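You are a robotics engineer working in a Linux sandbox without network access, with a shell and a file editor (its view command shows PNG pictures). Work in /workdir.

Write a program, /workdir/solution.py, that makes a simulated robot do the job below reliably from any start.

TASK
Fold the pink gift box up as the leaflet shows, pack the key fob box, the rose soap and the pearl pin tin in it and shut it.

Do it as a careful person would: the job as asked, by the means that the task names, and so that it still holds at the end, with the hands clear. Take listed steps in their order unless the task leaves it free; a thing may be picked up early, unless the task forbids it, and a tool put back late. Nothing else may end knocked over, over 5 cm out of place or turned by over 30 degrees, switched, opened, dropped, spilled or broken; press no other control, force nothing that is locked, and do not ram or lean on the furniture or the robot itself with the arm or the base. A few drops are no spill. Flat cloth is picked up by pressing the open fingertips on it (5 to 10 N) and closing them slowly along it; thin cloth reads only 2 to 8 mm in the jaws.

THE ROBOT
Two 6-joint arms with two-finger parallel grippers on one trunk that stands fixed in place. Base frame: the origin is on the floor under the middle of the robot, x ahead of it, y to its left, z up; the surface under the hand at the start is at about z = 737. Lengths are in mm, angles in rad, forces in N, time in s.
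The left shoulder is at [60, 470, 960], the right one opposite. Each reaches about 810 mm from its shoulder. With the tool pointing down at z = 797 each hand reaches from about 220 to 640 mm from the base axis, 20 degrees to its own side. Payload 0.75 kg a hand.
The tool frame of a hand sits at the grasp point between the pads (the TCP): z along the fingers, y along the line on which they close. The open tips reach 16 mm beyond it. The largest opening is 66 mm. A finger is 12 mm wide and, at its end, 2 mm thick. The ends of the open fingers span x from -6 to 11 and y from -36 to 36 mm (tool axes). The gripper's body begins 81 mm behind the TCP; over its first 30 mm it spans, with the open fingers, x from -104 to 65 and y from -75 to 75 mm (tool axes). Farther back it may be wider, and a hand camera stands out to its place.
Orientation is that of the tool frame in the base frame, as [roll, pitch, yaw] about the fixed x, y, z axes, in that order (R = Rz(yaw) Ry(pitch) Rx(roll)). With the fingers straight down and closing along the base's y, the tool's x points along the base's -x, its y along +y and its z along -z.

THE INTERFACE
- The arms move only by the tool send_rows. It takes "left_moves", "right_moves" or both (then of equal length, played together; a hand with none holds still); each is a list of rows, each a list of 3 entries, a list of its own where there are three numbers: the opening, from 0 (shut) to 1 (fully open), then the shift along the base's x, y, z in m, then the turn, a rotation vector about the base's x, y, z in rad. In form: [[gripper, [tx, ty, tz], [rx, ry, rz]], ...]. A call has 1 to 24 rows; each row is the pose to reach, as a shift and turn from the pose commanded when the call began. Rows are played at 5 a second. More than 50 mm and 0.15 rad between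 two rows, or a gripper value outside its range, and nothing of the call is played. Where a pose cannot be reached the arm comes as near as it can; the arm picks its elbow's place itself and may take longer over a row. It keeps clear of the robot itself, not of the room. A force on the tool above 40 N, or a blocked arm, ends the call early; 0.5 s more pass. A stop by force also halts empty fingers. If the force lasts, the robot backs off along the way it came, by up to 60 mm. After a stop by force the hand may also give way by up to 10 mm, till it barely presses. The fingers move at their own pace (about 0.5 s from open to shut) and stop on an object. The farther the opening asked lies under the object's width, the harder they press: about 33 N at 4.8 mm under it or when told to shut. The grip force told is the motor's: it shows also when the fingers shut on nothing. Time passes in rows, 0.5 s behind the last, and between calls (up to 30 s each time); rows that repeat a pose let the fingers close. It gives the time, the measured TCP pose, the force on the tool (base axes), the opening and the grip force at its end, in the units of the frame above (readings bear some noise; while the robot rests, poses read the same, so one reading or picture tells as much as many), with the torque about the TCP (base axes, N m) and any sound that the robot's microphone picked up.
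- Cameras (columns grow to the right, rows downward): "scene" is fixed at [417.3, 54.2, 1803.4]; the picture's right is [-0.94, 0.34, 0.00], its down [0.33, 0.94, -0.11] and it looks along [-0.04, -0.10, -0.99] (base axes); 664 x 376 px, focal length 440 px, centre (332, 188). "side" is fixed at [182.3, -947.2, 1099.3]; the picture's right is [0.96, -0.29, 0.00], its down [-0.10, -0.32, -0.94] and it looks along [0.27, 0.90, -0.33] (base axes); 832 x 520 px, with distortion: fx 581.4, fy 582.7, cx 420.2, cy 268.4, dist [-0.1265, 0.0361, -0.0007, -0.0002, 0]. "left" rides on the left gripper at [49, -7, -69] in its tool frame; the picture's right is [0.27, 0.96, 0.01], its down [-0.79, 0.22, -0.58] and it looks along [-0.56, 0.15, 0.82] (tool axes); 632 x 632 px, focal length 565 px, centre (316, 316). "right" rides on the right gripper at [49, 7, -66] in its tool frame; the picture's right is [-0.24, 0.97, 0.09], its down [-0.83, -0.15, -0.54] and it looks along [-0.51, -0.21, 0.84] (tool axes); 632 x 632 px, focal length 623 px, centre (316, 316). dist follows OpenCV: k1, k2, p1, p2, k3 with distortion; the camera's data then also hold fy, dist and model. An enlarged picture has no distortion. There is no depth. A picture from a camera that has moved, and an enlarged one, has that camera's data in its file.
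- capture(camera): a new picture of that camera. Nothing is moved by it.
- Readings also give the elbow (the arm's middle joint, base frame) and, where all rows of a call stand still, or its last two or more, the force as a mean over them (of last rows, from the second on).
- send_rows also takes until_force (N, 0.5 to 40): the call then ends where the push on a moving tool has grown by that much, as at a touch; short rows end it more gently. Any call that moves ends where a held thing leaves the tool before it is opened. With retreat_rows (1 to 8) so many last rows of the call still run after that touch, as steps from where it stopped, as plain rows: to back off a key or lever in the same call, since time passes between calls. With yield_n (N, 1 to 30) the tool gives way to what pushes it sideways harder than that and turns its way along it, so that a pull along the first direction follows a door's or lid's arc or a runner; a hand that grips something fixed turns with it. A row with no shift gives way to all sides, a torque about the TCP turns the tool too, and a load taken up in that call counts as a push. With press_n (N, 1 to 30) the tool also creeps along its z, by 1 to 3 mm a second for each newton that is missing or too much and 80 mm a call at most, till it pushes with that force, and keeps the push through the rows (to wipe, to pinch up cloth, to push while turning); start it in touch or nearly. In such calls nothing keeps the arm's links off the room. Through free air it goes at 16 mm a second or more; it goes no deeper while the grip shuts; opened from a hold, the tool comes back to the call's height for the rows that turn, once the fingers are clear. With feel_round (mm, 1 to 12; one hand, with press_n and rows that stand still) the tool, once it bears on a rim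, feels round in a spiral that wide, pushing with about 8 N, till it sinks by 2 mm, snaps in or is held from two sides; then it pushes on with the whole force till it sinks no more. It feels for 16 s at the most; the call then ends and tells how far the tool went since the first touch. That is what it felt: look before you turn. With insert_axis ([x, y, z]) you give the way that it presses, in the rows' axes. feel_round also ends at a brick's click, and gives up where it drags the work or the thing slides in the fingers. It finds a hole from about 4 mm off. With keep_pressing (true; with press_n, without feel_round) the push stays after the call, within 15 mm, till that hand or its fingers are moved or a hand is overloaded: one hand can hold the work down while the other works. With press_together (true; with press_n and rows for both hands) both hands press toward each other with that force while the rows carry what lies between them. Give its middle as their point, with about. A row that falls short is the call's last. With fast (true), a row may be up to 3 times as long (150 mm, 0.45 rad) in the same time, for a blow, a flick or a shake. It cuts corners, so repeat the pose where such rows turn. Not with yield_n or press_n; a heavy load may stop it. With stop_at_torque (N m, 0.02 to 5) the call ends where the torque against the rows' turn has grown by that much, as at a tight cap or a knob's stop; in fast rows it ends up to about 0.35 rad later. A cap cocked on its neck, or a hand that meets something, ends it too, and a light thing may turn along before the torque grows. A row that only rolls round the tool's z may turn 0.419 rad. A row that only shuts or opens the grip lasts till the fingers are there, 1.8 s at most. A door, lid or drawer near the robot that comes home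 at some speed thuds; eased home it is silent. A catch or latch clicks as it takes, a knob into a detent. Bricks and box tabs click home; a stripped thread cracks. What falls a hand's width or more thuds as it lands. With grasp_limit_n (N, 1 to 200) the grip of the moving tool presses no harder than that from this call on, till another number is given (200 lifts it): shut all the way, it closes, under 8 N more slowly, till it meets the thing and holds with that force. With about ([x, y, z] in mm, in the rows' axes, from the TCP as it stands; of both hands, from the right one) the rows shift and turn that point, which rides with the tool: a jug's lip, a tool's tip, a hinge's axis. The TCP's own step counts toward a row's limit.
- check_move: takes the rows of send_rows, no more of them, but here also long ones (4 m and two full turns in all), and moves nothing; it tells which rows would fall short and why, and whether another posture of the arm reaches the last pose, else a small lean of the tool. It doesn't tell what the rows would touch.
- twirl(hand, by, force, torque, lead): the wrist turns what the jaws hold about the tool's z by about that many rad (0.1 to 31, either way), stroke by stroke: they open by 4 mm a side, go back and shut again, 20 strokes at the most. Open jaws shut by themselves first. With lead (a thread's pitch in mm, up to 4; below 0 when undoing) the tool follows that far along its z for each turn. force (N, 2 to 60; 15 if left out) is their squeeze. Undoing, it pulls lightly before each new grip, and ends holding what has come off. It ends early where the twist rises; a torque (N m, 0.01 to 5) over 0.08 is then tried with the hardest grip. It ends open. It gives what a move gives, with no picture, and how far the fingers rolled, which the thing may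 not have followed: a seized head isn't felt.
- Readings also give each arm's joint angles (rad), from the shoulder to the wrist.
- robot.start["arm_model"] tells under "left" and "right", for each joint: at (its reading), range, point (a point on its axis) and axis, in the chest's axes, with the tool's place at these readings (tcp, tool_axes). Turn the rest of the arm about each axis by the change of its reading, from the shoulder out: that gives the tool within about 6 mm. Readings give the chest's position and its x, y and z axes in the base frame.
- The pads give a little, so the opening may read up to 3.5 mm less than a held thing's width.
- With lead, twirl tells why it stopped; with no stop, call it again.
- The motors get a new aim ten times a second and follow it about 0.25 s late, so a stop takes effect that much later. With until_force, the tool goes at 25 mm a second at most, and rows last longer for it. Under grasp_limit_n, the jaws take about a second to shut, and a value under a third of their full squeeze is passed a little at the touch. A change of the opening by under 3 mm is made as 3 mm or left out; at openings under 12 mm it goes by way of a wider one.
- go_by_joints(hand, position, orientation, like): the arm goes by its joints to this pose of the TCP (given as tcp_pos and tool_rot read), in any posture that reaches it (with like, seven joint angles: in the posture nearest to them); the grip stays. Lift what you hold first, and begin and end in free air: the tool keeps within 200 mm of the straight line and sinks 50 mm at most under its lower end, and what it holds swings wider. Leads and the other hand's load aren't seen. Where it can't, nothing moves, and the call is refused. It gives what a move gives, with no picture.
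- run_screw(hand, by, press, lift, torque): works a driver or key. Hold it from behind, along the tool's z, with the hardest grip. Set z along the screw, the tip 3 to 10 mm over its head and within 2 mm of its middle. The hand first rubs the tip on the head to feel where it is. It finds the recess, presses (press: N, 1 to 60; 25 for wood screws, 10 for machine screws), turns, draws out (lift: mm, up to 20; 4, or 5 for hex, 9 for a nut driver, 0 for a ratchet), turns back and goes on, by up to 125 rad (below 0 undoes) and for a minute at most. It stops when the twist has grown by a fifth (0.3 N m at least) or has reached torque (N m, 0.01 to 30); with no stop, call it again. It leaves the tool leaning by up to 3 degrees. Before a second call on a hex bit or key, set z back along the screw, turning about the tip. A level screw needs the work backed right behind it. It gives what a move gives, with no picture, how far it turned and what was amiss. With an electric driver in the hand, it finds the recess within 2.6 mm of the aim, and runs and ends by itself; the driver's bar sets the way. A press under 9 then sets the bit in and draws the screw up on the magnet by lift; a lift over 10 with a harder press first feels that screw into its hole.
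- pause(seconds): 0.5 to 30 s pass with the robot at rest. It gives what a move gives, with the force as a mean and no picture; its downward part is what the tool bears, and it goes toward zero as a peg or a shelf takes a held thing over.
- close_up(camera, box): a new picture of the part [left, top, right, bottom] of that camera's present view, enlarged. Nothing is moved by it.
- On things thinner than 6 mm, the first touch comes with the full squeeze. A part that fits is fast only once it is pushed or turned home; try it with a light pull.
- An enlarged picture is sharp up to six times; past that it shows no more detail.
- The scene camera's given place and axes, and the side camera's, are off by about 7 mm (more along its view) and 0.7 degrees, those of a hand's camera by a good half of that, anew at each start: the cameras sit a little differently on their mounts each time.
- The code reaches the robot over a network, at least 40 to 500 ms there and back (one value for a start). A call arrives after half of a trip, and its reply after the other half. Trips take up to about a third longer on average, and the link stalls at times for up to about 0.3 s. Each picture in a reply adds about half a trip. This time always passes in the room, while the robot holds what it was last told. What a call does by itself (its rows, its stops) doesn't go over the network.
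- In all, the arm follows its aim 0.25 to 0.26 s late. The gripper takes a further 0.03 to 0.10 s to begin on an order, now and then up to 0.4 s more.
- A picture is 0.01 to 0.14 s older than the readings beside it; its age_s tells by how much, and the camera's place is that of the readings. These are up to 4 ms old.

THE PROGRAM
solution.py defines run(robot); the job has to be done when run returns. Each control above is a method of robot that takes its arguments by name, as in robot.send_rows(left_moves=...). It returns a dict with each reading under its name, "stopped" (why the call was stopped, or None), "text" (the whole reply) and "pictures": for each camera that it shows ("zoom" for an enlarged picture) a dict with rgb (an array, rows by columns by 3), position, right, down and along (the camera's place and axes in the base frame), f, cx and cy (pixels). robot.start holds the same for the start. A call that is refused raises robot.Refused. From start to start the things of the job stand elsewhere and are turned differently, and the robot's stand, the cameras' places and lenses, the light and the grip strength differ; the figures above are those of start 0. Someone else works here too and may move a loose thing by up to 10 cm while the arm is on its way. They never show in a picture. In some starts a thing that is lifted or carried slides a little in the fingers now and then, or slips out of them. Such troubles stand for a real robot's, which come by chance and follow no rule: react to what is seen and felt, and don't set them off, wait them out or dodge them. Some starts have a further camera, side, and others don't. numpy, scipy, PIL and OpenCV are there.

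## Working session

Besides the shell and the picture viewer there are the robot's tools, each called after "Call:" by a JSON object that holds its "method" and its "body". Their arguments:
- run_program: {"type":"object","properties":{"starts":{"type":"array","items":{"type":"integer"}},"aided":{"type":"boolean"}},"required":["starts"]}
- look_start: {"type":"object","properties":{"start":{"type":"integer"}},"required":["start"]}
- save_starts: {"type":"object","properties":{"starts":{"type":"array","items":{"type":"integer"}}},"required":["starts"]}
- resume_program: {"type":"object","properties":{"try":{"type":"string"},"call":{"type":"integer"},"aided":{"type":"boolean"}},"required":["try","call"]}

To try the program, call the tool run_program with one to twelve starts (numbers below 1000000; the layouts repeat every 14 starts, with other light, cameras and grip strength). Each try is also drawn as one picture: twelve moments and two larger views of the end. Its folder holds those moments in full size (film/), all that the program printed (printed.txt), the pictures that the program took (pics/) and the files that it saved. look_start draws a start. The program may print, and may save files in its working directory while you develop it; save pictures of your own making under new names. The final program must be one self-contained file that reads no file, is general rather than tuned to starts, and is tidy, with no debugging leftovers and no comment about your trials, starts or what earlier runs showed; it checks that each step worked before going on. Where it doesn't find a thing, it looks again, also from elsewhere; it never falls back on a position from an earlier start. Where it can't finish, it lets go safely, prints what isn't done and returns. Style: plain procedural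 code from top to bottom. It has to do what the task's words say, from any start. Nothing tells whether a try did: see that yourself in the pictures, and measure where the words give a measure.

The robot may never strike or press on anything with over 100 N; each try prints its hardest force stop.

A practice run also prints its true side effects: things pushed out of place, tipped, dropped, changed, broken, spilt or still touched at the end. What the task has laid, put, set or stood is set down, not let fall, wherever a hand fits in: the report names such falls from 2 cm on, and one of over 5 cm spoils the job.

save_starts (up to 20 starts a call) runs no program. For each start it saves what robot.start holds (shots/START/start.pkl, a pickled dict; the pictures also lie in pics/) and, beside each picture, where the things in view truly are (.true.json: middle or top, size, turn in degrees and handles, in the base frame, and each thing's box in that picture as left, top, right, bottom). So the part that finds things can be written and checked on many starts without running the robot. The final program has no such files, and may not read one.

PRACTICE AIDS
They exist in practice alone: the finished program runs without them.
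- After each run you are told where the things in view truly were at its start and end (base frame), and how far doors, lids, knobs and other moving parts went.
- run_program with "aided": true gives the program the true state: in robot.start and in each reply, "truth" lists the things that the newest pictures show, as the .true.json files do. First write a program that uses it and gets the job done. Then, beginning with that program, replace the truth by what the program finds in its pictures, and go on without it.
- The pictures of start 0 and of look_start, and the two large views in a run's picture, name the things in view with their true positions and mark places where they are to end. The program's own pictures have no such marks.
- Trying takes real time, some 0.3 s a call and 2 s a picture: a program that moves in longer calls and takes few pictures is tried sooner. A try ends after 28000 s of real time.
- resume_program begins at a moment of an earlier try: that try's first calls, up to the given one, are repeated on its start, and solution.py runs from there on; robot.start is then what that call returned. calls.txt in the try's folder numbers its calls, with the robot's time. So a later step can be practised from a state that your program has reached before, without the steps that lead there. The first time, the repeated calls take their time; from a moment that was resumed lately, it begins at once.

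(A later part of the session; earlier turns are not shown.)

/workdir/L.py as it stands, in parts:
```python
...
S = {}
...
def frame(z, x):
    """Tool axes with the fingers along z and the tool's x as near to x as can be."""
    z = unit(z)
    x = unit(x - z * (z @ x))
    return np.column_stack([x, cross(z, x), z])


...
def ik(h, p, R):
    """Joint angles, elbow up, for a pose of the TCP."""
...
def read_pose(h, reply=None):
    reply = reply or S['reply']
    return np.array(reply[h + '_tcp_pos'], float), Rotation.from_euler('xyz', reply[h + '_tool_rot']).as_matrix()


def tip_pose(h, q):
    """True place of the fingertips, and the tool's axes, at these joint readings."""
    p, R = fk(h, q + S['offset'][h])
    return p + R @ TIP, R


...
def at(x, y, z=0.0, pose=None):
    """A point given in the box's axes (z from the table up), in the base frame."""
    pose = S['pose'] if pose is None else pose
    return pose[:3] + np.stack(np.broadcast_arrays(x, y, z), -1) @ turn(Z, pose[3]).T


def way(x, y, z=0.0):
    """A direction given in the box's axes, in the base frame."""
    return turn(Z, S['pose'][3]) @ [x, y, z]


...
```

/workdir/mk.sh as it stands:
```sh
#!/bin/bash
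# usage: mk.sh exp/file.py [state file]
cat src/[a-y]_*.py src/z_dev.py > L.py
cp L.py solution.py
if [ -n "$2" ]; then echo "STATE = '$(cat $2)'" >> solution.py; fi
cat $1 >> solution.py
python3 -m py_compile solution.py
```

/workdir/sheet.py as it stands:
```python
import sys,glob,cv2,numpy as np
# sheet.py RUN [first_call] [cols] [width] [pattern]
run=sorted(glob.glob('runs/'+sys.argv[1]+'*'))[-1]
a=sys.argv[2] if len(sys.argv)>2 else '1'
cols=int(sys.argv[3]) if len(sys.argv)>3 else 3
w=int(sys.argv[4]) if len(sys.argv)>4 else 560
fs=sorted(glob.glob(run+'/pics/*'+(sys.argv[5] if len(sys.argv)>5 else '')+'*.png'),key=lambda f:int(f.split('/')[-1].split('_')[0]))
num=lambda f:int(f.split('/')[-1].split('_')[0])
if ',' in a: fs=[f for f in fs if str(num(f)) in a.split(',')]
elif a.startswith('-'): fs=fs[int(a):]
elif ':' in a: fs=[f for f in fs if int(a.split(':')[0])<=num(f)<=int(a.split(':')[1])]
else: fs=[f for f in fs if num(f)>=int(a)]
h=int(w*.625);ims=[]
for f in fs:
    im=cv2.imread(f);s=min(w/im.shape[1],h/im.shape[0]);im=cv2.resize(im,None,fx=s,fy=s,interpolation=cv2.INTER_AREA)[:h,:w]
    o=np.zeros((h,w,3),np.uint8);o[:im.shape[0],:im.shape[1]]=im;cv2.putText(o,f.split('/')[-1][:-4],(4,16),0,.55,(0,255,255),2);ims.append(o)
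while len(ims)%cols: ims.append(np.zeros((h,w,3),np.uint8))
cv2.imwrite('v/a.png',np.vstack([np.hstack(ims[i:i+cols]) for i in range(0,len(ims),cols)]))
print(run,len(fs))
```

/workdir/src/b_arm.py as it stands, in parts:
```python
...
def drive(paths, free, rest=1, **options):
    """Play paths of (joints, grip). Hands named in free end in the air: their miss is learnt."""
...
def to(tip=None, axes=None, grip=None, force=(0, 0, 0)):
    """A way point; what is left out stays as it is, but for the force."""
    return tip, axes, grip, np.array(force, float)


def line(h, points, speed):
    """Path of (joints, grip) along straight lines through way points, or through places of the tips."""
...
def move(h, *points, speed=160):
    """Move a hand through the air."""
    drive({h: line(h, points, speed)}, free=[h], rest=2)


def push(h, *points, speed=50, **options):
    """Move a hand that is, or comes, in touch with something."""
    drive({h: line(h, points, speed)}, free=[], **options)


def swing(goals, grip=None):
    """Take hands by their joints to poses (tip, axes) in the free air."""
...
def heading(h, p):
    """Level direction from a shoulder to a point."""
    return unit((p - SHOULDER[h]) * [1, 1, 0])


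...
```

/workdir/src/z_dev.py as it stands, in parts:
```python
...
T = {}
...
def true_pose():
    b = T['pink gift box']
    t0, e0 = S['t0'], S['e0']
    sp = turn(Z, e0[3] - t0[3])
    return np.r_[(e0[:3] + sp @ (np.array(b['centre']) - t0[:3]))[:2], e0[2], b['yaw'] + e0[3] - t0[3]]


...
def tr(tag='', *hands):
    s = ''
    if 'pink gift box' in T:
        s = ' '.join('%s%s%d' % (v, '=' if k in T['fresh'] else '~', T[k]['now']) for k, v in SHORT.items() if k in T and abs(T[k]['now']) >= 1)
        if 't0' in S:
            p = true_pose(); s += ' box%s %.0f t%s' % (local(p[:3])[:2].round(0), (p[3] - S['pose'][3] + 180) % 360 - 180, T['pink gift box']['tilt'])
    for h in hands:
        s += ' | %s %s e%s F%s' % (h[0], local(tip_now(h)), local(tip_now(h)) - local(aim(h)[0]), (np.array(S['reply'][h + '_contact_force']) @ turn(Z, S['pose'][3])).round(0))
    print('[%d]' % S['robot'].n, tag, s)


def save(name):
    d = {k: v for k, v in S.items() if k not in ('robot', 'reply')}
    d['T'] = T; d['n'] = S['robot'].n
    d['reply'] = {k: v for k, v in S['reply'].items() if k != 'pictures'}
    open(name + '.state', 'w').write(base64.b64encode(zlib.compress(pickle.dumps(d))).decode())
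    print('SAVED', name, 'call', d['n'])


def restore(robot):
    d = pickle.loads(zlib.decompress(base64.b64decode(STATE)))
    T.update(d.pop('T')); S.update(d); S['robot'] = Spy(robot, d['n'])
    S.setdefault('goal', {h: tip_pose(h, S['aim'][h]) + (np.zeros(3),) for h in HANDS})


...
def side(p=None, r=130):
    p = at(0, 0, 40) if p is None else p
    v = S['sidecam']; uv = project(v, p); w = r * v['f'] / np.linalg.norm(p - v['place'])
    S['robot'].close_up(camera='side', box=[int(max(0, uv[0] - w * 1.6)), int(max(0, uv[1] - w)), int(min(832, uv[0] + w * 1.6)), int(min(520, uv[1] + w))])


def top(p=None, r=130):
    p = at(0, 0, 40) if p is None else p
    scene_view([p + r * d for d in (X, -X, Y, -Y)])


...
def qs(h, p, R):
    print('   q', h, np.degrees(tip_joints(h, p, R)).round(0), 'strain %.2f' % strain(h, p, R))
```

```bash
cd /workdir; python3 sheet.py 015 -4 2 600
```

```text
runs/015_start0 4
```

View /workdir/v/a.png

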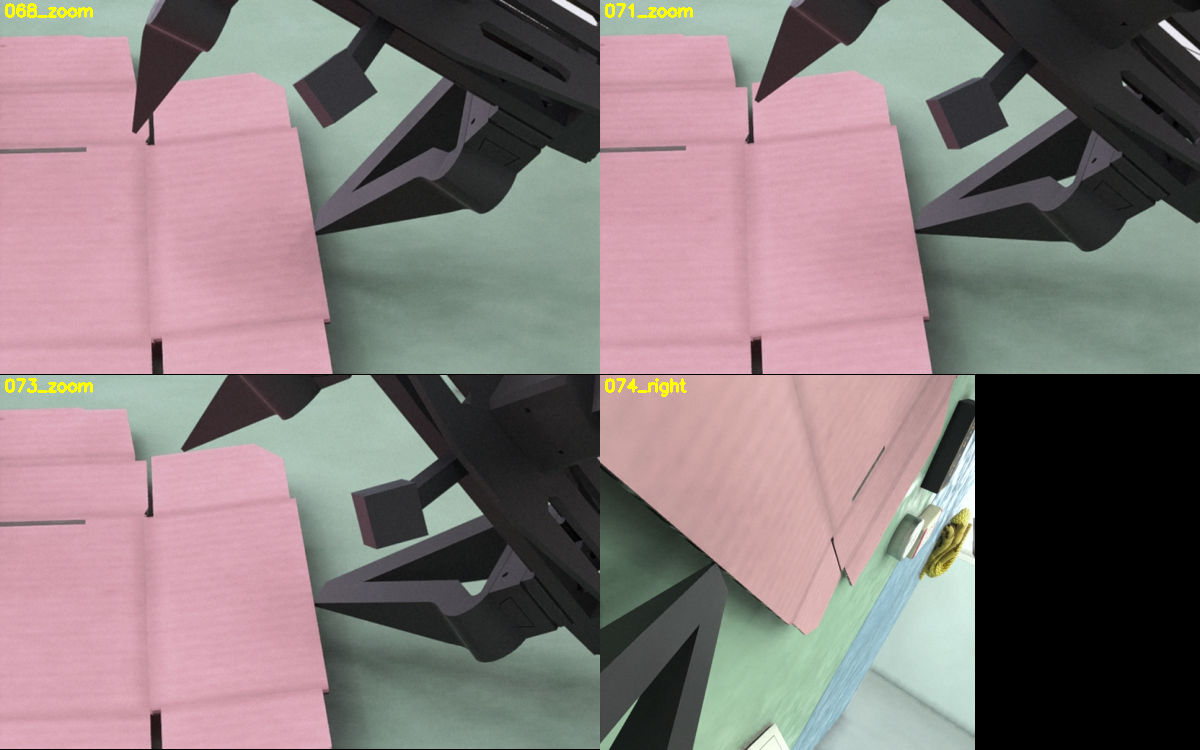

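```bash
cd /workdir; cat >> src/b_arm.py <<'EOF'

def together(speed=50, **points):
    """Move both hands at once, each through its own way points, so that they end together."""
    paths = {h: line(h, points[h], speed) for h in points}
    n = max(len(path) for path in paths.values())
    drive({h: [path[k * len(path) // n] for k in range(n)] for h, path in paths.items()}, free=[])

EOF
python3 - <<'EOF'
import re
s=open('src/z_dev.py').read()
s=s.replace("'%s%s%d' % (v,","'%s%s%.1f' % (v,")
open('src/z_dev.py','w').write(s)
EOF
cat > exp/e9.py <<'EOF'
def run(robot):
    restore(robot)
    g = 'left'; h = 'right'
    p = at(25, -25, 3); R = frame(.6 * heading(g, p) - Z, way(1, 1)); qs(g, p, R)
    swing({g: (p + 100 * Z, R)}, grip=0); move(g, p + 15 * Z); push(g, p + 2 * Z, to(force=-15 * Z)); top(); tr('hold', g)
    save('hold')
    S['pose'] = true_pose()
    F, y = 13, -20
    def W(x, z, lean, f=(0, 0, 0), grip=1):
        R = frame(way(np.sin(np.radians(lean)), -.25, -np.cos(np.radians(lean))), way(0, 1))
        return to(at(x, y, z) + R[:, 1] * 33 * grip * np.sign(R[:, 1] @ way(1, 0)), R, force=way(*f))
    def P(a, r, d=0, f=0, n=0):
        c, s = np.cos(np.radians(a)), np.sin(np.radians(a))
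        return W(-86.5 - r * c - d * s, 1.5 + r * s - d * c, 5, (f * c + n * s, 0, -f * s + n * c))
    p, R = W(-146, 2, 5)[:2]; qs(h, p, R)
    swing({h: (p + 60 * Z, R)}, grip=1); move(h, p + 12 * Z)
    push(h, p); tr('down', h, g)
    together(25, right=[W(-139.5, 1.5, 5), W(-139.5, 1.5, 5, (F, 0, -2))], left=[to(force=way(-F, 0, -15))]); top(); tr('in', h, g)
    for a, f, n in ((8, 13, 2), (16, 13, 3.5), (24, 13, 4), (32, 13, 4), (40, 12, 4), (50, 10, 4)):
        push(h, P(a, 53, .5, f, n), speed=45); tr(a, h, g)
    side(); top()
    together(25, right=[P(50, 65)], left=[to(force=way(-3, 0, -15))]); tr('free', h)
    if T['left side']['now'] < 8: return
    S['pose'] = true_pose()
    push(h, P(2, 70), P(6, 50), P(20, 40), speed=50); tr('under', h)
    for a in (55, 70, 90, 105, 120, 135):
        push(h, P(a - 15, 38, 1.5), P(a, 38, 1.5, 0, 3), speed=40); tr(a, h)
        if a in (90, 120): side(); top()
        push(h, P(a - 20, 40, 1.5), P(a - 45, 45, 1.5), P(max(a - 60, 10), 55, 1.5), speed=60); tr('  back', h)
    S['robot'].pause(seconds=20); tr('later')
EOF
./mk.sh exp/e9.py runs/009_start0/cal.state
```

```text
(no output)
```

Call:
{"method": "resume_program", "body": {"try": "009_start0", "call": 33, "aided": true}}

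```text
start 0: the program ran to its end; ended at 113 s after 19 calls; force stops 0; side effects: order box is still touched; picture: runs/016_start0/film.png
truly, at the start (base frame, mm): pink gift box middle [371.0, -136.0, 738.0], turned 165.0 degrees; key fob box middle [333.0, 129.0, 747.0], turned -150.0 degrees; pink gift box inside top [371.0, -138.0, 740.0], turned 165.0 degrees; rose soap middle [409.0, 252.0, 747.0], turned 127.0 degrees; pearl pin tin middle [434.0, 153.0, 746.0], turned -42.0 degrees; pink gift box back wall middle [343.0, -241.0, 738.0], turned to -0.0 degrees (shut 90.0, open 0.0); pink gift box left side middle [480.0, -166.0, 738.0], turned to -0.0 degrees (shut 90.0, open 0.0); pink gift box left back ear middle [452.0, -269.0, 738.0], turned to 0.0 degrees (shut 90.0, open 0.0); pink gift box right side middle [262.0, -106.0, 738.0], turned to -0.0 degrees (shut 90.0, open 0.0); pink gift box front wall middle [399.0, -32.0, 738.0], turned to -0.0 degrees (shut 90.0, open 0.0); pink gift box right back ear middle [234.0, -210.0, 738.0], turned to 0.0 degrees (shut 90.0, open 0.0); pink gift box left front ear middle [508.0, -62.0, 738.0], turned to -0.0 degrees (shut 90.0, open 0.0); pink gift box wall top middle [407.0, -3.0, 738.0], turned to -0.0 degrees (shut 90.0, open 0.0); pink gift box lid middle [316.0, -340.0, 738.0], turned to 0.0 degrees (shut 90.0, open 0.0); pink gift box inner wall middle [415.0, 26.0, 738.0], turned to -0.0 degrees (shut 90.0, open 0.0); pink gift box right front ear middle [290.0, -3.0, 738.0], turned to -0.0 degrees (shut 90.0, open 0.0)
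truly, at the end (base frame, mm): pink gift box middle [349.0, -123.0, 738.0], turned 163.0 degrees; key fob box middle [333.0, 129.0, 747.0], turned -150.0 degrees; pink gift box inside top [348.0, -124.0, 740.0], turned 163.0 degrees; rose soap middle [409.0, 252.0, 747.0], turned 127.0 degrees; pearl pin tin middle [434.0, 153.0, 746.0], turned -42.0 degrees; pink gift box front wall middle [381.0, -19.0, 738.0], turned to 0.0 degrees (shut 90.0, open 0.0); pink gift box left side middle [457.0, -157.0, 738.0], turned to 0.0 degrees (shut 90.0, open 0.0); pink gift box wall top middle [390.0, 9.0, 738.0], turned to -0.0 degrees (shut 90.0, open 0.0); pink gift box left front ear middle [489.0, -54.0, 738.0], turned to 0.0 degrees (shut 90.0, open 0.0); pink gift box inner wall middle [399.0, 37.0, 738.0], turned to 0.0 degrees (shut 90.0, open 0.0); pink gift box left back ear middle [424.0, -259.0, 738.0], turned to 0.1 degrees (shut 90.0, open 0.0); pink gift box right side middle [241.0, -89.0, 738.0], turned to 0.0 degrees (shut 90.0, open 0.0); pink gift box right front ear middle [273.0, 14.0, 738.0], turned to 0.0 degrees (shut 90.0, open 0.0); pink gift box back wall middle [316.0, -226.0, 738.0], turned to 0.0 degrees (shut 90.0, open 0.0); pink gift box right back ear middle [209.0, -191.0, 738.0], turned to 0.1 degrees (shut 90.0, open 0.0); pink gift box left lid wing middle [382.0, -358.0, 738.0], turned to 0.0 degrees (shut 90.0, open 0.0)
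truly, parts that move: pink gift box back wall turns from 90 (shut) to 0 (open) degrees: -0 at the start, -0 to -0 on the way, 0 at the end; pink gift box left side turns from 90 (shut) to 0 (open) degrees: -0 at the start, -0 to 0.1 on the way, 0 at the end; pink gift box left back ear turns from 90 (shut) to 0 (open) degrees: 0 at the start, 0 to 0.1 on the way, 0.1 at the end; pink gift box right side turns from 90 (shut) to 0 (open) degrees: -0 at the start, -0 to -0 on the way, 0 at the end; pink gift box front wall turns from 90 (shut) to 0 (open) degrees: -0 at the start, -0 to -0 on the way, 0 at the end; pink gift box right back ear turns from 90 (shut) to 0 (open) degrees: 0 at the start, 0 to 0.1 on the way, 0.1 at the end; pink gift box left front ear turns from 90 (shut) to 0 (open) degrees: -0 at the start, -0 to -0 on the way, 0 at the end; pink gift box wall top turns from 90 (shut) to 0 (open) degrees: -0 at the start, -0 to -0 on the way, -0 at the end
   q left [60. 55. 66.  6. 30. 92.] strain 0.40
[38] hold  box[0. 0.] 0 t0 | l [ 28.5 -29.1   3.1] e[ 3.5 -4.1 -1.9] F[-3.  4. 21.]
SAVED hold call 38
   q right [ 33.  47.  77.  15.  49. -52.] strain 0.00
[41] down  box[0. 0.] 0 t0 | r [-113.   -17.6    4.3] e[ 0.1  2.4 -0.6] F[5. 8. 6.] | l [ 28.5 -29.3   3.1] e[ 3.5 -4.3 -1.9] F[-2.  3. 22.]
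[43] in  box[23. -6.] -2 t0 | r [-85.1 -23.2   5.7] e[21.6 -3.2  1.4] F[-7. -4. 14.] | l [  3.3 -48.2   3.8] e[-21.7 -23.2  -1.2] F[2. 2. 6.]
[44] 8  box[24. -6.] -2 t0 | r [-83.8 -18.4   6.3] e[22.4  1.6 -5. ] F[-11.  -4.  -2.] | l [  2.4 -49.2   3.6] e[-22.6 -24.2  -1.4] F[ 4. -0.  8.]
[45] 16  box[25. -7.] -2 t0 | r [-70.  -21.    9.7] e[34.7 -1.  -8.8] F[-5. -4. -1.] | l [  2.2 -49.4   3.7] e[-22.8 -24.4  -1.3] F[2. 1. 6.]
[46] 24  box[25. -7.] -2 t0 | r [-60.6 -22.7  12. ] e[ 41.7  -2.7 -13.5] F[-6. -7. -3.] | l [  2.  -49.6   3.7] e[-23.  -24.6  -1.3] F[2. 2. 6.]
[47] 32  box[25. -7.] -2 t0 | r [-57.4 -20.2  16.7] e[ 41.4  -0.2 -15.3] F[-4. -6. -4.] | l [  2.  -49.6   3.7] e[-23.  -24.6  -1.3] F[3. 1. 6.]
[48] 40  box[25. -7.] -2 t0 | r [-57.7 -19.8  21.2] e[ 36.8   0.2 -16.8] F[-5. -6. -4.] | l [  1.9 -49.7   3.6] e[-23.1 -24.7  -1.4] F[3. 1. 6.]
[49] 50  box[25. -7.] -2 t0 | r [-59.3 -18.   28.5] e[ 28.7   2.  -16.1] F[-5. -6. -3.] | l [  1.8 -49.9   3.6] e[-23.2 -24.9  -1.4] F[3. 0. 6.]
[52] free  box[25. -7.] -2 t0 | r [-98.  -17.3  50.8] e[-2.6  2.7 -3.3] F[ 0. -0. -4.]
```

```bash
cd /workdir; cat > exp/e10.py <<'EOF'
def run(robot):
    restore(robot)
    h = 'right'
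    y = 30
    def G(): return '%.1f/%.0f' % (S['reply'][h + '_gripper_width'], S['reply'][h + '_grasp_force'])
    def W(a, w, grip, f=0, x=-79, z=3):
        R = frame(way(-np.sin(np.radians(a)), 0, -np.cos(np.radians(a))), way(0, 1))
        return to(at(x, y, z) + R[:, 1] * w / 2 * np.sign(R[:, 1] @ way(-1, 0)), R, grip, force=-f * Z)
    p, R = W(-2, 66, 1)[:2]; qs(h, p, R); qs(h, *W(45, 60, 1)[:2]); qs(h, *W(-20, 60, 1)[:2])
    swing({h: (p + 60 * Z, R)}, grip=1); move(h, p + 12 * Z)
    push(h, p, to(force=-14 * Z)); top(); tr('down', h)
    push(h, W(-2, 60.5, 0, 14), rest=5, grasp_limit_n=9); tr('shut ' + G(), h)
    for a in (10, 20, 30, 45):
        push(h, W(a - 7, 60, 0, 14), W(a, 60, 0, 14)); tr('%d ' % a + G(), h)
        side(at(-100, y, 25), 60)
    push(h, W(45, 66, 1, 10), rest=3); tr('open ' + G(), h)
    save('open')
EOF
./mk.sh exp/e10.py runs/009_start0/cal.state
```

```text
(no output)
```

Call:
{"method": "resume_program", "body": {"try": "009_start0", "call": 33, "aided": true}}

```text
start 0: the program ran to its end; ended at 101 s after 14 calls; force stops 0; side effects: order box is still touched; picture: runs/017_start0/film.png
truly, at the start (base frame, mm): pink gift box middle [371.0, -136.0, 738.0], turned 165.0 degrees; key fob box middle [333.0, 129.0, 747.0], turned -150.0 degrees; pink gift box inside top [371.0, -138.0, 740.0], turned 165.0 degrees; rose soap middle [409.0, 252.0, 747.0], turned 127.0 degrees; pearl pin tin middle [434.0, 153.0, 746.0], turned -42.0 degrees; pink gift box back wall middle [343.0, -241.0, 738.0], turned to -0.0 degrees (shut 90.0, open 0.0); pink gift box left side middle [480.0, -166.0, 738.0], turned to -0.0 degrees (shut 90.0, open 0.0); pink gift box left back ear middle [452.0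, -269.0, 738.0], turned to 0.0 degrees (shut 90.0, open 0.0); pink gift box right side middle [262.0, -106.0, 738.0], turned to -0.0 degrees (shut 90.0, open 0.0); pink gift box front wall middle [399.0, -32.0, 738.0], turned to -0.0 degrees (shut 90.0, open 0.0); pink gift box right back ear middle [234.0, -210.0, 738.0], turned to 0.0 degrees (shut 90.0, open 0.0); pink gift box left front ear middle [508.0, -62.0, 738.0], turned to -0.0 degrees (shut 90.0, open 0.0); pink gift box wall top middle [407.0, -3.0, 738.0], turned to -0.0 degrees (shut 90.0, open 0.0); pink gift box lid middle [316.0, -340.0, 738.0], turned to 0.0 degrees (shut 90.0, open 0.0); pink gift box inner wall middle [415.0, 26.0, 738.0], turned to -0.0 degrees (shut 90.0, open 0.0); pink gift box right front ear middle [290.0, -3.0, 738.0], turned to -0.0 degrees (shut 90.0, open 0.0)
truly, at the end (base frame, mm): pink gift box middle [372.0, -136.0, 738.0], turned 164.0 degrees; key fob box middle [333.0, 129.0, 747.0], turned -150.0 degrees; pink gift box inside top [372.0, -137.0, 740.0], turned 164.0 degrees; rose soap middle [409.0, 252.0, 747.0], turned 127.0 degrees; pearl pin tin middle [434.0, 153.0, 746.0], turned -42.0 degrees; pink gift box left side middle [481.0, -166.0, 738.0], turned to 0.1 degrees (shut 90.0, open 0.0); pink gift box left back ear middle [452.0, -270.0, 738.0], turned to 0.0 degrees (shut 90.0, open 0.0); pink gift box back wall middle [343.0, -240.0, 738.0], turned to 0.0 degrees (shut 90.0, open 0.0); pink gift box left front ear middle [510.0, -63.0, 738.0], turned to 0.1 degrees (shut 90.0, open 0.0); pink gift box front wall middle [401.0, -31.0, 738.0], turned to 0.1 degrees (shut 90.0, open 0.0); pink gift box left lid wing middle [412.0, -370.0, 738.0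], turned to 0.0 degrees (shut 90.0, open 0.0); pink gift box wall top middle [410.0, -3.0, 738.0], turned to 0.0 degrees (shut 90.0, open 0.0); pink gift box lid middle [315.0, -339.0, 738.0], turned to -0.0 degrees (shut 90.0, open 0.0); pink gift box right side middle [263.0, -105.0, 738.0], turned to 0.0 degrees (shut 90.0, open 0.0); pink gift box inner wall middle [418.0, 26.0, 738.0], turned to 0.0 degrees (shut 90.0, open 0.0); pink gift box right back ear middle [234.0, -208.0, 738.0], turned to 0.0 degrees (shut 90.0, open 0.0)
truly, parts that move: pink gift box back wall turns from 90 (shut) to 0 (open) degrees: -0 at the start, -0 to -0 on the way, 0 at the end; pink gift box left side turns from 90 (shut) to 0 (open) degrees: -0 at the start, -0 to 0.2 on the way, 0.1 at the end; pink gift box left back ear turns from 90 (shut) to 0 (open) degrees: 0 at the start, 0 to 0 on the way, 0 at the end; pink gift box right side turns from 90 (shut) to 0 (open) degrees: -0 at the start, -0 to -0 on the way, 0 at the end; pink gift box front wall turns from 90 (shut) to 0 (open) degrees: -0 at the start, -0 to 0.1 on the way, 0.1 at the end; pink gift box right back ear turns from 90 (shut) to 0 (open) degrees: 0 at the start, 0 to 0 on the way, 0 at the end; pink gift box left front ear turns from 90 (shut) to 0 (open) degrees: -0 at the start, -0 to 0.1 on the way, 0.1 at the end; pink gift box wall top turns from 90 (shut) to 0 (open) degrees: -0 at the start, -0 to -0 on the way, 0 at the end
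   q right [ 34.  46.  79.  -0.  56. -42.] strain 0.00
   q right [ 53.  39. 105. -75.  43.  37.] strain 0.00
   q right [ 30.  56.  63.  12.  76. -51.] strain 0.42
[37] down  box[0. 0.] 0 t0 | r [-111.    30.5    1.6] e[ 1.   0.5 -0.3] F[-1.  0. 24.]
[38] shut 62.0/9  box[0. 0.] 0 t0 | r [-109.3   30.4    1.8] e[-0.1  0.4 -0.2] F[-4. -5. 13.]
[39] 10 46.0/0  box[0. 0.] 0 t0 | r [-102.    31.3    6.9] e[ 6.6  1.3 -1.3] F[-0. -3. 11.]
[41] 20 17.2/0  box[-6.  0.] -1 t0 | r [-95.5  32.    6. ] e[11.6  2.  -7.3] F[ 0. -4.  5.]
[43] 30 0.0/2  box[-7.  0.] -1 t0 | r [-99.2  38.5   3.2] e[  5.8   8.5 -14.8] F[-3. -5. -2.]
[45] 45 0.0/1  box[-5. -0.] -1 t0 | r [-90.7  34.6   3.7] e[  9.6   4.6 -20.5] F[-1. -1.  3.]
[47] open 64.8/0  box[-1. -0.] -1 t0 | r [-109.2   35.    26.8] e[-6.9  5.   0.4] F[-3.  1.  6.]
SAVED open call 47
```

```bash
cd /workdir; cat > exp/e10.py <<'EOF'
def run(robot):
    restore(robot)
    h = 'right'
    y = 30
    def G(): return '%.1f/%.0f' % (S['reply'][h + '_gripper_width'], S['reply'][h + '_grasp_force'])
    def W(a, w, grip, f=0, x=-79, z=3):
        R = frame(way(-np.sin(np.radians(a)), 0, -np.cos(np.radians(a))), way(0, 1))
        return to(at(x, y, z) + R[:, 1] * w / 2 * np.sign(R[:, 1] @ way(-1, 0)), R, grip, force=-f * Z)
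    p, R = W(-3, 66, 1, x=-77)[:2]; qs(h, p, R)
    swing({h: (p + 60 * Z, R)}, grip=1); move(h, p + 12 * Z)
    push(h, p, to(force=-18 * Z)); top(); tr('down', h)
    side(at(-110, y, 5), 30)
    push(h, W(-3, 59, 58 / 66, 18, x=-80.5), rest=3); tr('shut ' + G(), h)
    side(at(-110, y, 5), 30)
    push(h, W(-3, 59, 0, 18, x=-80.5), rest=3, grasp_limit_n=11); tr('shut ' + G(), h)
    for a in (2, 10, 20, 30, 45):
        push(h, W(a, 59, 0, 18, x=-80.5)); tr('%d ' % a + G(), h)
        side(at(-110, y, 15), 35)
        if S['reply'][h + '_gripper_width'] < 40: return
    push(h, W(45, 66, 1, 10), rest=3); tr('open ' + G(), h)
    save('open')
EOF
./mk.sh exp/e10.py runs/009_start0/cal.state
```

```text
(no output)
```

Call:
{"method": "resume_program", "body": {"try": "009_start0", "call": 33, "aided": true}}

```text
start 0: the program ran to its end; ended at 108 s after 16 calls; force stops 0; side effects: the hand isn't clear of order box; picture: runs/018_start0/film.png
truly, at the start (base frame, mm): pink gift box middle [371.0, -136.0, 738.0], turned 165.0 degrees; key fob box middle [333.0, 129.0, 747.0], turned -150.0 degrees; pink gift box inside top [371.0, -138.0, 740.0], turned 165.0 degrees; rose soap middle [409.0, 252.0, 747.0], turned 127.0 degrees; pearl pin tin middle [434.0, 153.0, 746.0], turned -42.0 degrees; pink gift box back wall middle [343.0, -241.0, 738.0], turned to -0.0 degrees (shut 90.0, open 0.0); pink gift box left side middle [480.0, -166.0, 738.0], turned to -0.0 degrees (shut 90.0, open 0.0); pink gift box left back ear middle [452.0, -269.0, 738.0], turned to 0.0 degrees (shut 90.0, open 0.0); pink gift box right side middle [262.0, -106.0, 738.0], turned to -0.0 degrees (shut 90.0, open 0.0); pink gift box front wall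 middle [399.0, -32.0, 738.0], turned to -0.0 degrees (shut 90.0, open 0.0); pink gift box right back ear middle [234.0, -210.0, 738.0], turned to 0.0 degrees (shut 90.0, open 0.0); pink gift box left front ear middle [508.0, -62.0, 738.0], turned to -0.0 degrees (shut 90.0, open 0.0); pink gift box wall top middle [407.0, -3.0, 738.0], turned to -0.0 degrees (shut 90.0, open 0.0); pink gift box lid middle [316.0, -340.0, 738.0], turned to 0.0 degrees (shut 90.0, open 0.0); pink gift box inner wall middle [415.0, 26.0, 738.0], turned to -0.0 degrees (shut 90.0, open 0.0); pink gift box right front ear middle [290.0, -3.0, 738.0], turned to -0.0 degrees (shut 90.0, open 0.0)
truly, at the end (base frame, mm): pink gift box middle [376.0, -138.0, 738.0], turned 164.0 degrees; key fob box middle [333.0, 129.0, 747.0], turned -150.0 degrees; pink gift box inside top [375.0, -140.0, 740.0], turned 164.0 degrees; rose soap middle [409.0, 252.0, 747.0], turned 127.0 degrees; pearl pin tin middle [434.0, 153.0, 746.0], turned -42.0 degrees; pink gift box left side middle [484.0, -169.0, 742.0], turned to 6.9 degrees (shut 90.0, open 0.0); pink gift box left back ear middle [455.0, -273.0, 742.0], turned to 0.0 degrees (shut 90.0, open 0.0); pink gift box back wall middle [346.0, -242.0, 738.0], turned to 0.0 degrees (shut 90.0, open 0.0); pink gift box left front ear middle [514.0, -66.0, 742.0], turned to 0.0 degrees (shut 90.0, open 0.0); pink gift box front wall middle [405.0, -34.0, 738.0], turned to 0.0 degrees (shut 90.0, open 0.0); pink gift box left lid wing middle [415.0, -373.0, 738.0], turned to 0.0 degrees (shut 90.0, open 0.0); pink gift box wall top middle [413.0, -5.0, 738.0], turned to -0.0 degrees (shut 90.0, open 0.0); pink gift box lid middle [318.0, -341.0,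 738.0], turned to -0.0 degrees (shut 90.0, open 0.0); pink gift box right side middle [267.0, -107.0, 738.0], turned to 0.0 degrees (shut 90.0, open 0.0); pink gift box right back ear middle [237.0, -211.0, 738.0], turned to 0.0 degrees (shut 90.0, open 0.0); pink gift box inner wall middle [421.0, 23.0, 738.0], turned to -0.0 degrees (shut 90.0, open 0.0)
truly, parts that move: pink gift box back wall turns from 90 (shut) to 0 (open) degrees: -0 at the start, -0 to -0 on the way, 0 at the end; pink gift box left side turns from 90 (shut) to 0 (open) degrees: -0 at the start, -0 to 15 on the way, 6.9 at the end; pink gift box left back ear turns from 90 (shut) to 0 (open) degrees: 0 at the start, 0 to 0 on the way, 0 at the end; pink gift box right side turns from 90 (shut) to 0 (open) degrees: -0 at the start, -0 to -0 on the way, 0 at the end; pink gift box front wall turns from 90 (shut) to 0 (open) degrees: -0 at the start, -0 to -0 on the way, 0 at the end; pink gift box right back ear turns from 90 (shut) to 0 (open) degrees: 0 at the start, 0 to 0 on the way, 0 at the end; pink gift box left front ear turns from 90 (shut) to 0 (open) degrees: -0 at the start, -0 to -0 on the way, 0 at the end; pink gift box wall top turns from 90 (shut) to 0 (open) degrees: -0 at the start, -0 to -0 on the way, -0 at the end
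   q right [ 34.  46.  79.   1.  57. -43.] strain 0.00
[37] down  box[0. 0.] 0 t0 | r [-109.5   30.1    1.3] e[0.5 0.1 0. ] F[ 3.  3. 25.]
[39] shut 61.6/13  box[-1. -0.] 0 t0 | r [-109.8   30.2    1.4] e[ 0.2  0.2 -0. ] F[-2. -0. 21.]
[41] shut 61.4/13  box[-1. -0.] 0 t0 | r [-109.8   30.2    1.3] e[ 0.2  0.2 -0.1] F[-1.  0. 21.]
[42] 2 61.2/12 Ls=5.8 box[-1. -0.] 0 t0 | r [-109.7   30.2    4.1] e[0.3 0.2 0. ] F[-7. -7. 13.]
[44] 10 60.8/11 Ls=15.0 box[0. 0.] 0 t0 | r [-108.8   30.5    8.2] e[0.7 0.5 0.1] F[-5. -7. 14.]
[46] 20 45.2/0 Ls=6.9 box[1. 0.] 0 t0 | r [-103.7   31.6   10.4] e[ 4.5  1.6 -2.7] F[-1. -2. 10.]
[48] 30 0.0/26 Ls=6.9 box[-5.  1.] -1 t0 | r [-97.7  37.3   5.5] e[  8.4   7.3 -12.3] F[-0. -1.  1.]
```

```bash
cd /workdir; python3 sheet.py 018 -6 3 560
```

```text
runs/018_start0 6
```

View /workdir/v/a.png

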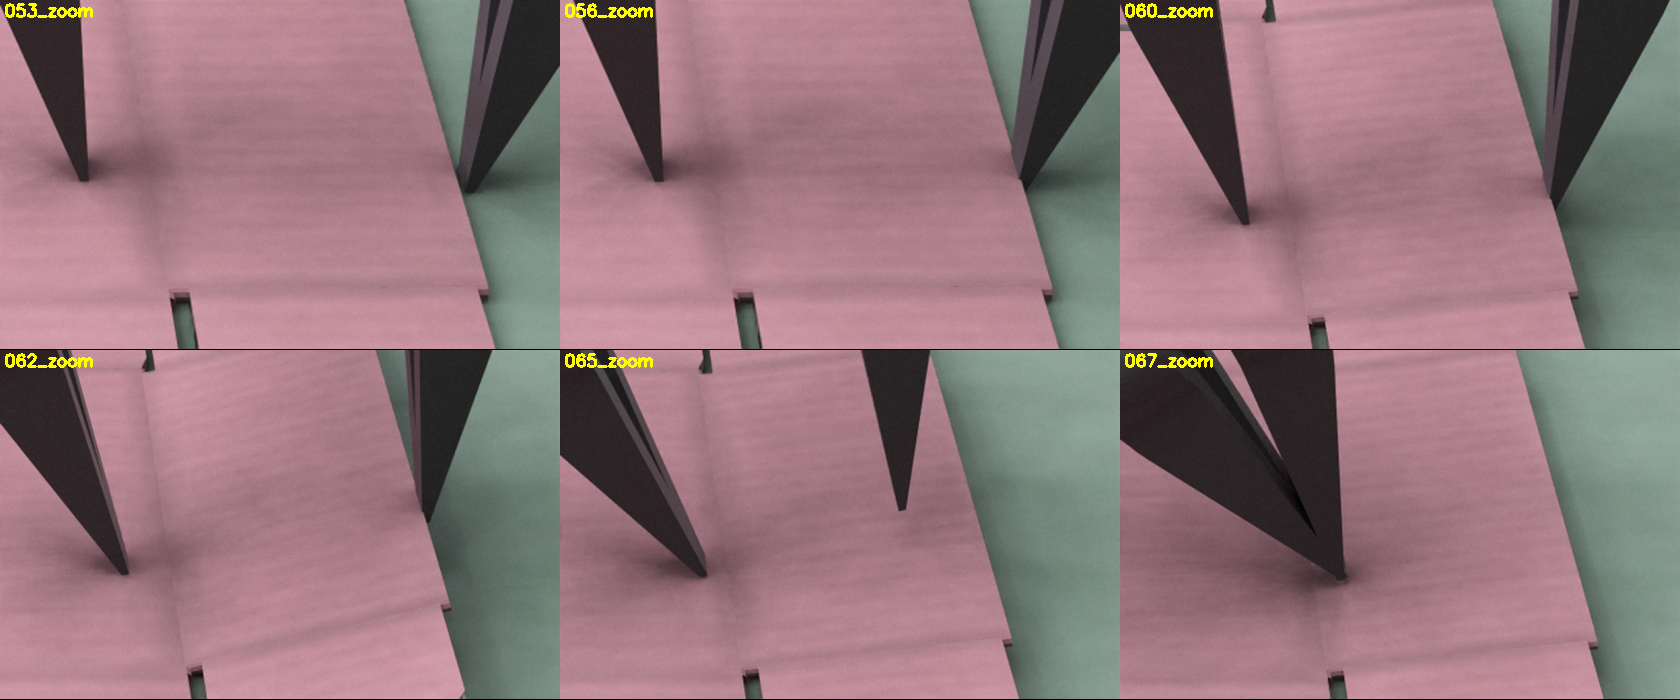

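```bash
cd /workdir; cat > exp/e10.py <<'EOF'
def run(robot):
    restore(robot)
    h = 'right'
    y = 30
    def G(): return '%.1f/%.0f' % (S['reply'][h + '_gripper_width'], S['reply'][h + '_grasp_force'])
    def W(a, w, grip, f=0, x=-79, z=3):
        R = frame(way(-np.sin(np.radians(a)), 0, -np.cos(np.radians(a))), way(0, 1))
        return to(at(x, y, z) + R[:, 1] * w / 2 * np.sign(R[:, 1] @ way(-1, 0)), R, grip, force=-f * Z)
    p, R = W(-3, 66, 1, x=-77)[:2]; qs(h, p, R)
    swing({h: (p + 60 * Z, R)}, grip=1); move(h, p + 12 * Z)
    push(h, p, to(force=-16 * Z)); top(); tr('down', h)
    push(h, W(-3, 59, 58 / 66, 16, x=-80.5), rest=1); tr('shut ' + G(), h)
    push(h, *[W(a, 60, 56 / 66, 16) for a in (4, 11, 18, 25, 32, 39)], grasp_limit_n=13); tr('up ' + G(), h)
    push(h, W(39, 66, 1, 8), rest=1); tr('open ' + G(), h)
    S['robot'].pause(seconds=10); tr('later')
    push(h, *[W(a, 66, 1, 8) for a in (25, 11, 5)]); tr('back ' + G(), h)
    side(at(-100, y, 25), 50)
    for w in (50, 40, 30, 20, 10):
        push(h, W(5, w, w / 66, 8)); tr('w ' + G(), h)
    side(at(-100, y, 25), 50)
    for a in (15, 30, 45, 55):
        push(h, W(a, 10, 10 / 66, 8)); tr('a %d ' % a + G(), h)
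        push(h, W(a - 15, 14, 14 / 66, 8), W(a - 25, 30, 30 / 66, 8)); tr('   back ' + G(), h)
    push(h, W(0, 66, 1, 0, x=-50, z=30)); tr('free')
    S['robot'].pause(seconds=30); tr('later')
EOF
./mk.sh exp/e10.py runs/009_start0/cal.state
```

```text
(no output)
```

Call:
{"method": "resume_program", "body": {"try": "009_start0", "call": 33, "aided": true}}

```text
start 0: the program ran to its end; ended at 165 s after 26 calls; force stops 0; side effects: none; picture: runs/019_start0/film.png
truly, at the start (base frame, mm): pink gift box middle [371.0, -136.0, 738.0], turned 165.0 degrees; key fob box middle [333.0, 129.0, 747.0], turned -150.0 degrees; pink gift box inside top [371.0, -138.0, 740.0], turned 165.0 degrees; rose soap middle [409.0, 252.0, 747.0], turned 127.0 degrees; pearl pin tin middle [434.0, 153.0, 746.0], turned -42.0 degrees; pink gift box back wall middle [343.0, -241.0, 738.0], turned to -0.0 degrees (shut 90.0, open 0.0); pink gift box left side middle [480.0, -166.0, 738.0], turned to -0.0 degrees (shut 90.0, open 0.0); pink gift box left back ear middle [452.0, -269.0, 738.0], turned to 0.0 degrees (shut 90.0, open 0.0); pink gift box right side middle [262.0, -106.0, 738.0], turned to -0.0 degrees (shut 90.0, open 0.0); pink gift box front wall middle [399.0, -32.0, 738.0], turned to -0.0 degrees (shut 90.0, open 0.0); pink gift box right back ear middle [234.0, -210.0, 738.0], turned to 0.0 degrees (shut 90.0, open 0.0); pink gift box left front ear middle [508.0, -62.0, 738.0], turned to -0.0 degrees (shut 90.0, open 0.0); pink gift box wall top middle [407.0, -3.0, 738.0], turned to -0.0 degrees (shut 90.0, open 0.0); pink gift box lid middle [316.0, -340.0, 738.0], turned to 0.0 degrees (shut 90.0, open 0.0); pink gift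 box inner wall middle [415.0, 26.0, 738.0], turned to -0.0 degrees (shut 90.0, open 0.0); pink gift box right front ear middle [290.0, -3.0, 738.0], turned to -0.0 degrees (shut 90.0, open 0.0)
truly, at the end (base frame, mm): pink gift box middle [338.0, -137.0, 738.0], turned 167.0 degrees; key fob box middle [333.0, 129.0, 747.0], turned -150.0 degrees; pink gift box inside top [338.0, -139.0, 740.0], turned 167.0 degrees; rose soap middle [409.0, 252.0, 747.0], turned 127.0 degrees; pearl pin tin middle [434.0, 153.0, 746.0], turned -42.0 degrees; pink gift box left side middle [449.0, -162.0, 738.0], turned to 0.1 degrees (shut 90.0, open 0.0); pink gift box left back ear middle [424.0, -267.0, 738.0], turned to 0.1 degrees (shut 90.0, open 0.0); pink gift box left front ear middle [473.0, -57.0, 738.0], turned to 0.0 degrees (shut 90.0, open 0.0); pink gift box back wall middle [314.0, -242.0, 738.0], turned to -0.0 degrees (shut 90.0, open 0.0); pink gift box front wall middle [363.0, -31.0, 738.0], turned to 0.0 degrees (shut 90.0, open 0.0); pink gift box left lid wing middle [390.0, -369.0, 738.0], turned to 0.0 degrees (shut 90.0, open 0.0); pink gift box wall top middle [369.0, -2.0, 738.0], turned to -0.0 degrees (shut 90.0, open 0.0); pink gift box lid middle [291.0, -343.0, 738.0], turned to 0.0 degrees (shut 90.0, open 0.0); pink gift box inner wall middle [376.0, 26.0, 738.0], turned to -0.0 degrees (shut 90.0, open 0.0); pink gift box right side middle [228.0, -112.0, 738.0], turned to 0.0 degrees (shut 90.0, open 0.0); pink gift box right back ear middle [204.0, -216.0, 738.0], turned to 0.0 degrees (shut 90.0, open 0.0)
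truly, parts that move: pink gift box back wall turns from 90 (shut) to 0 (open) degrees: -0 at the start, -0 to -0 on the way, -0 at the end; pink gift box left side turns from 90 (shut) to 0 (open) degrees: -0 at the start, -0 to 0.1 on the way, 0.1 at the end; pink gift box left back ear turns from 90 (shut) to 0 (open) degrees: 0 at the start, 0 to 0.2 on the way, 0.1 at the end; pink gift box right side turns from 90 (shut) to 0 (open) degrees: -0 at the start, -0 to -0 on the way, 0 at the end; pink gift box front wall turns from 90 (shut) to 0 (open) degrees: -0 at the start, -0 to 0.1 on the way, 0 at the end; pink gift box right back ear turns from 90 (shut) to 0 (open) degrees: 0 at the start, 0 to 0 on the way, 0 at the end; pink gift box left front ear turns from 90 (shut) to 0 (open) degrees: -0 at the start, -0 to -0 on the way, 0 at the end; pink gift box wall top turns from 90 (shut) to 0 (open) degrees: -0 at the start, -0 to -0 on the way, -0 at the end
   q right [ 34.  46.  79.   1.  57. -43.] strain 0.00
[37] down  box[0. 0.] 0 t0 | r [-110.    30.9    1.3] e[-0.   0.9  0. ] F[-1. -1. 23.]
[38] shut 62.0/13  box[-1. -0.] 0 t0 | r [-109.5   30.9    1.3] e[ 0.4  0.9 -0.1] F[-0.  0. 22.]
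[39] up 54.0/0  box[1. 0.] 0 t0 | r [-99.8  30.7  20. ] e[ 2.6  0.7 -1.8] F[ 3.  5. 27.]
[40] open 65.2/0  box[1. 0.] 0 t0 | r [-104.    31.    23.9] e[0.7 1.  0.2] F[-0.  1.  6.]
[41] later  box[1. 0.] 0 t0
[42] back 66.0/0  box[2. 1.] 0 t0 | r [-110.9   30.9    5.9] e[ 1.   0.9 -0. ] F[ 5.  5. 12.]
[44] w 50.4/0  box[-1. -0.] -1 t0 | r [-105.6   31.2    5.1] e[-1.7  1.2 -0. ] F[-4. -5.  7.]
[45] w 39.4/0  box[-1.  1.] -1 t0 | r [-101.1   31.6    4.9] e[-2.2  1.6  0.2] F[-2. -4.  5.]
[46] w 31.4/0  box[-1.  1.] -1 t0 | r [-97.9  32.4   4.5] e[-4.   2.4  0.2] F[-6. -6.  4.]
[47] w 19.6/0  box[-2.  0.] -1 t0 | r [-92.8  32.9   4. ] e[-3.8  2.9  0.1] F[-4. -3.  4.]
[48] w 10.6/0  box[-2.  1.] -1 t0 | r [-88.3  33.    3.7] e[-4.3  3.   0.3] F[-5. -5.  4.]
[50] a 15 9.0/0  box[-1.  2.] -1 t0 | r [-85.9  33.6   4.2] e[-2.1  3.6 -0.1] F[-6. -6.  4.]
[51]    back 28.4/0  box[3. 2.] -1 t0 | r [-93.   33.2   5.4] e[0.8 3.2 5. ] F[10. 12. 23.]
[52] a 30 9.0/0  box[5. 1.] -1 t0 | r [-88.3  32.9   5.2] e[-5.   2.9 -0.3] F[-1.  0. 15.]
[53]    back 30.2/0  box[11.  3.] 0 t0 | r [-93.6  32.    3.8] e[ 0.4  2.  -0.5] F[ 3.  5. 11.]
[54] a 45 8.6/0  box[8. 3.] 0 t0 | r [-84.1  30.6   6.5] e[-1.6  0.6  0. ] F[-2. -1. 15.]
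[55]    back 29.2/0  box[13.  5.] 1 t0 | r [-90.2  29.7   7.8] e[ 2.9 -0.3 -0.3] F[ 2.  3. 12.]
[56] a 55 9.6/0  box[11.  5.] 1 t0 | r [-82.2  28.2   9.6] e[-0.3 -1.8  2.5] F[-0.  4. 26.]
[57]    back 29.6/0  box[13.  6.] 1 t0 | r [-90.1  29.4  10.4] e[ 1.9 -0.6 -0.1] F[-1. -1.  3.]
[58] free  box[32. 10.] 2 t0
[59] later  box[32. 10.] 2 t0
```

```bash
cd /workdir; python3 - <<'EOF'
s=open('exp/e10.py').read()
s=s.replace("push(h, W(-3, 59, 58 / 66, 16, x=-80.5), rest=1)","push(h, W(-3, 60, 54 / 66, 16, x=-80), rest=3, grasp_limit_n=15)")
s=s.replace("push(h, *[W(a, 60, 56 / 66, 16) for a in (4, 11, 18, 25, 32, 39)], grasp_limit_n=13); tr('up ' + G(), h)","push(h, *[W(a, 60, 54 / 66, 16) for a in (-2.3, -1.5, 0, 4, 11, 18, 25, 32, 39)]); tr('up ' + G(), h)\n    if T['left side']['now'] < 10: return")
s=s.replace("    push(h, W(0, 66, 1, 0, x=-50, z=30))","    push(h, W(20, 66, 1, 0, x=-70, z=60))")
open('exp/e10.py','w').write(s)
EOF
./mk.sh exp/e10.py runs/009_start0/cal.state
```

```text
(no output)
```

Call:
{"method": "resume_program", "body": {"try": "009_start0", "call": 33, "aided": true}}

```text
start 0: the program ran to its end; ended at 94 s after 6 calls; force stops 0; side effects: order box is still touched; picture: runs/020_start0/film.png
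truly, at the start (base frame, mm): pink gift box middle [371.0, -136.0, 738.0], turned 165.0 degrees; key fob box middle [333.0, 129.0, 747.0], turned -150.0 degrees; pink gift box inside top [371.0, -138.0, 740.0], turned 165.0 degrees; rose soap middle [409.0, 252.0, 747.0], turned 127.0 degrees; pearl pin tin middle [434.0, 153.0, 746.0], turned -42.0 degrees; pink gift box back wall middle [343.0, -241.0, 738.0], turned to -0.0 degrees (shut 90.0, open 0.0); pink gift box left side middle [480.0, -166.0, 738.0], turned to -0.0 degrees (shut 90.0, open 0.0); pink gift box left back ear middle [452.0, -269.0, 738.0], turned to 0.0 degrees (shut 90.0, open 0.0); pink gift box right side middle [262.0, -106.0, 738.0], turned to -0.0 degrees (shut 90.0, open 0.0); pink gift box front wall middle [399.0, -32.0, 738.0], turned to -0.0 degrees (shut 90.0, open 0.0); pink gift box right back ear middle [234.0, -210.0, 738.0], turned to 0.0 degrees (shut 90.0, open 0.0); pink gift box left front ear middle [508.0, -62.0, 738.0], turned to -0.0 degrees (shut 90.0, open 0.0); pink gift box wall top middle [407.0, -3.0, 738.0], turned to -0.0 degrees (shut 90.0, open 0.0); pink gift box lid middle [316.0, -340.0, 738.0], turned to 0.0 degrees (shut 90.0, open 0.0); pink gift box inner wall middle [415.0, 26.0, 738.0], turned to -0.0 degrees (shut 90.0, open 0.0); pink gift box right front ear middle [290.0, -3.0, 738.0], turned to -0.0 degrees (shut 90.0, open 0.0)
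truly, at the end (base frame, mm): pink gift box middle [369.0, -136.0, 738.0], turned 164.0 degrees; key fob box middle [333.0, 129.0, 747.0], turned -150.0 degrees; pink gift box inside top [369.0, -138.0, 740.0], turned 164.0 degrees; rose soap middle [409.0, 252.0, 747.0], turned 127.0 degrees; pearl pin tin middle [434.0, 153.0, 746.0], turned -42.0 degrees; pink gift box left side middle [478.0, -167.0, 738.0], turned to 0.0 degrees (shut 90.0, open 0.0); pink gift box left back ear middle [449.0, -270.0, 738.0], turned to 0.0 degrees (shut 90.0, open 0.0); pink gift box back wall middle [340.0, -241.0, 738.0], turned to 0.0 degrees (shut 90.0, open 0.0); pink gift box left front ear middle [507.0, -63.0, 738.0], turned to 0.0 degrees (shut 90.0, open 0.0); pink gift box front wall middle [398.0, -32.0, 738.0], turned to 0.0 degrees (shut 90.0, open 0.0); pink gift box left lid wing middle [410.0, -371.0, 738.0], turned to 0.0 degrees (shut 90.0, open 0.0); pink gift box wall top middle [406.0, -3.0, 738.0], turned to 0.0 degrees (shut 90.0, open 0.0); pink gift box lid middle [312.0, -340.0, 738.0], turned to -0.0 degrees (shut 90.0, open 0.0); pink gift box right side middle [260.0, -106.0, 738.0], turned to 0.0 degrees (shut 90.0, open 0.0); pink gift box inner wall middle [414.0, 25.0, 738.0], turned to 0.0 degrees (shut 90.0, open 0.0); pink gift box right back ear middle [231.0, -210.0, 738.0], turned to 0.0 degrees (shut 90.0, open 0.0)
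truly, parts that move: pink gift box back wall turns from 90 (shut) to 0 (open) degrees: -0 at the start, -0 to -0 on the way, 0 at the end; pink gift box left side turns from 90 (shut) to 0 (open) degrees: -0 at the start, -0 to -0 on the way, 0 at the end; pink gift box left back ear turns from 90 (shut) to 0 (open) degrees: 0 at the start, 0 to 0 on the way, 0 at the end; pink gift box right side turns from 90 (shut) to 0 (open) degrees: -0 at the start, -0 to -0 on the way, 0 at the end; pink gift box front wall turns from 90 (shut) to 0 (open) degrees: -0 at the start, -0 to -0 on the way, 0 at the end; pink gift box right back ear turns from 90 (shut) to 0 (open) degrees: 0 at the start, 0 to 0 on the way, 0 at the end; pink gift box left front ear turns from 90 (shut) to 0 (open) degrees: -0 at the start, -0 to -0 on the way, 0 at the end; pink gift box wall top turns from 90 (shut) to 0 (open) degrees: -0 at the start, -0 to -0 on the way, 0 at the end
   q right [ 34.  46.  79.   1.  57. -43.] strain 0.00
[37] down  box[0. 0.] 0 t0 | r [-110.    30.9    1.3] e[-0.   0.9  0. ] F[-1. -1. 23.]
[38] shut 62.4/16  box[-1. -0.] 0 t0 | r [-109.6   30.9    1.3] e[ 0.3  0.9 -0.1] F[ 1.  0. 21.]
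[39] up 53.6/0  box[2. 1.] -1 t0 | r [-102.    31.4   19.9] e[ 0.3  1.4 -1.9] F[ 2.  3. 26.]
```

```bash
cd /workdir; cat > exp/e11.py <<'EOF'
def run(robot):
    restore(robot)
    h = 'right'
    y = 30
    def G(): return '%.1f/%.0f' % (S['reply'][h + '_gripper_width'], S['reply'][h + '_grasp_force'])
    def A():
        R = tip_pose(h, ik(h, *read_pose(h)))[1]
        return ' a=%.1f b=%.1f ' % (np.degrees(np.arcsin(R[:, 2] @ way(-1, 0))), np.degrees(np.arcsin(R[:, 2] @ way(0, 1))))
    def W(a, w, grip, f=0, x=-79, z=3):
        R = frame(way(-np.sin(np.radians(a)), 0, -np.cos(np.radians(a))), way(0, 1))
        return to(at(x, y, z) + R[:, 1] * w / 2 * np.sign(R[:, 1] @ way(-1, 0)), R, grip, force=-f * Z)
    p, R = W(-3, 66, 1, x=-77)[:2]; qs(h, p, R)
    swing({h: (p + 60 * Z, R)}, grip=1); move(h, p + 12 * Z)
    push(h, p, to(force=-16 * Z)); top(); tr('down' + A(), h)
    push(h, W(-3, 60, 54 / 66, 16, x=-80), rest=3, grasp_limit_n=15); tr('shut ' + G() + A(), h)
    side(at(-140, y, 3), 20)
    for a in (-2.3, -1.5, -.7, 0, 1, 2, 4):
        push(h, W(a, 60, 54 / 66, 16)); tr('%.1f ' % a + G() + A(), h)
        side(at(-140, y, 3), 20)
        if S['reply'][h + '_grasp_force'] < 3: break
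EOF
./mk.sh exp/e11.py runs/009_start0/cal.state
```

```text
(no output)
```

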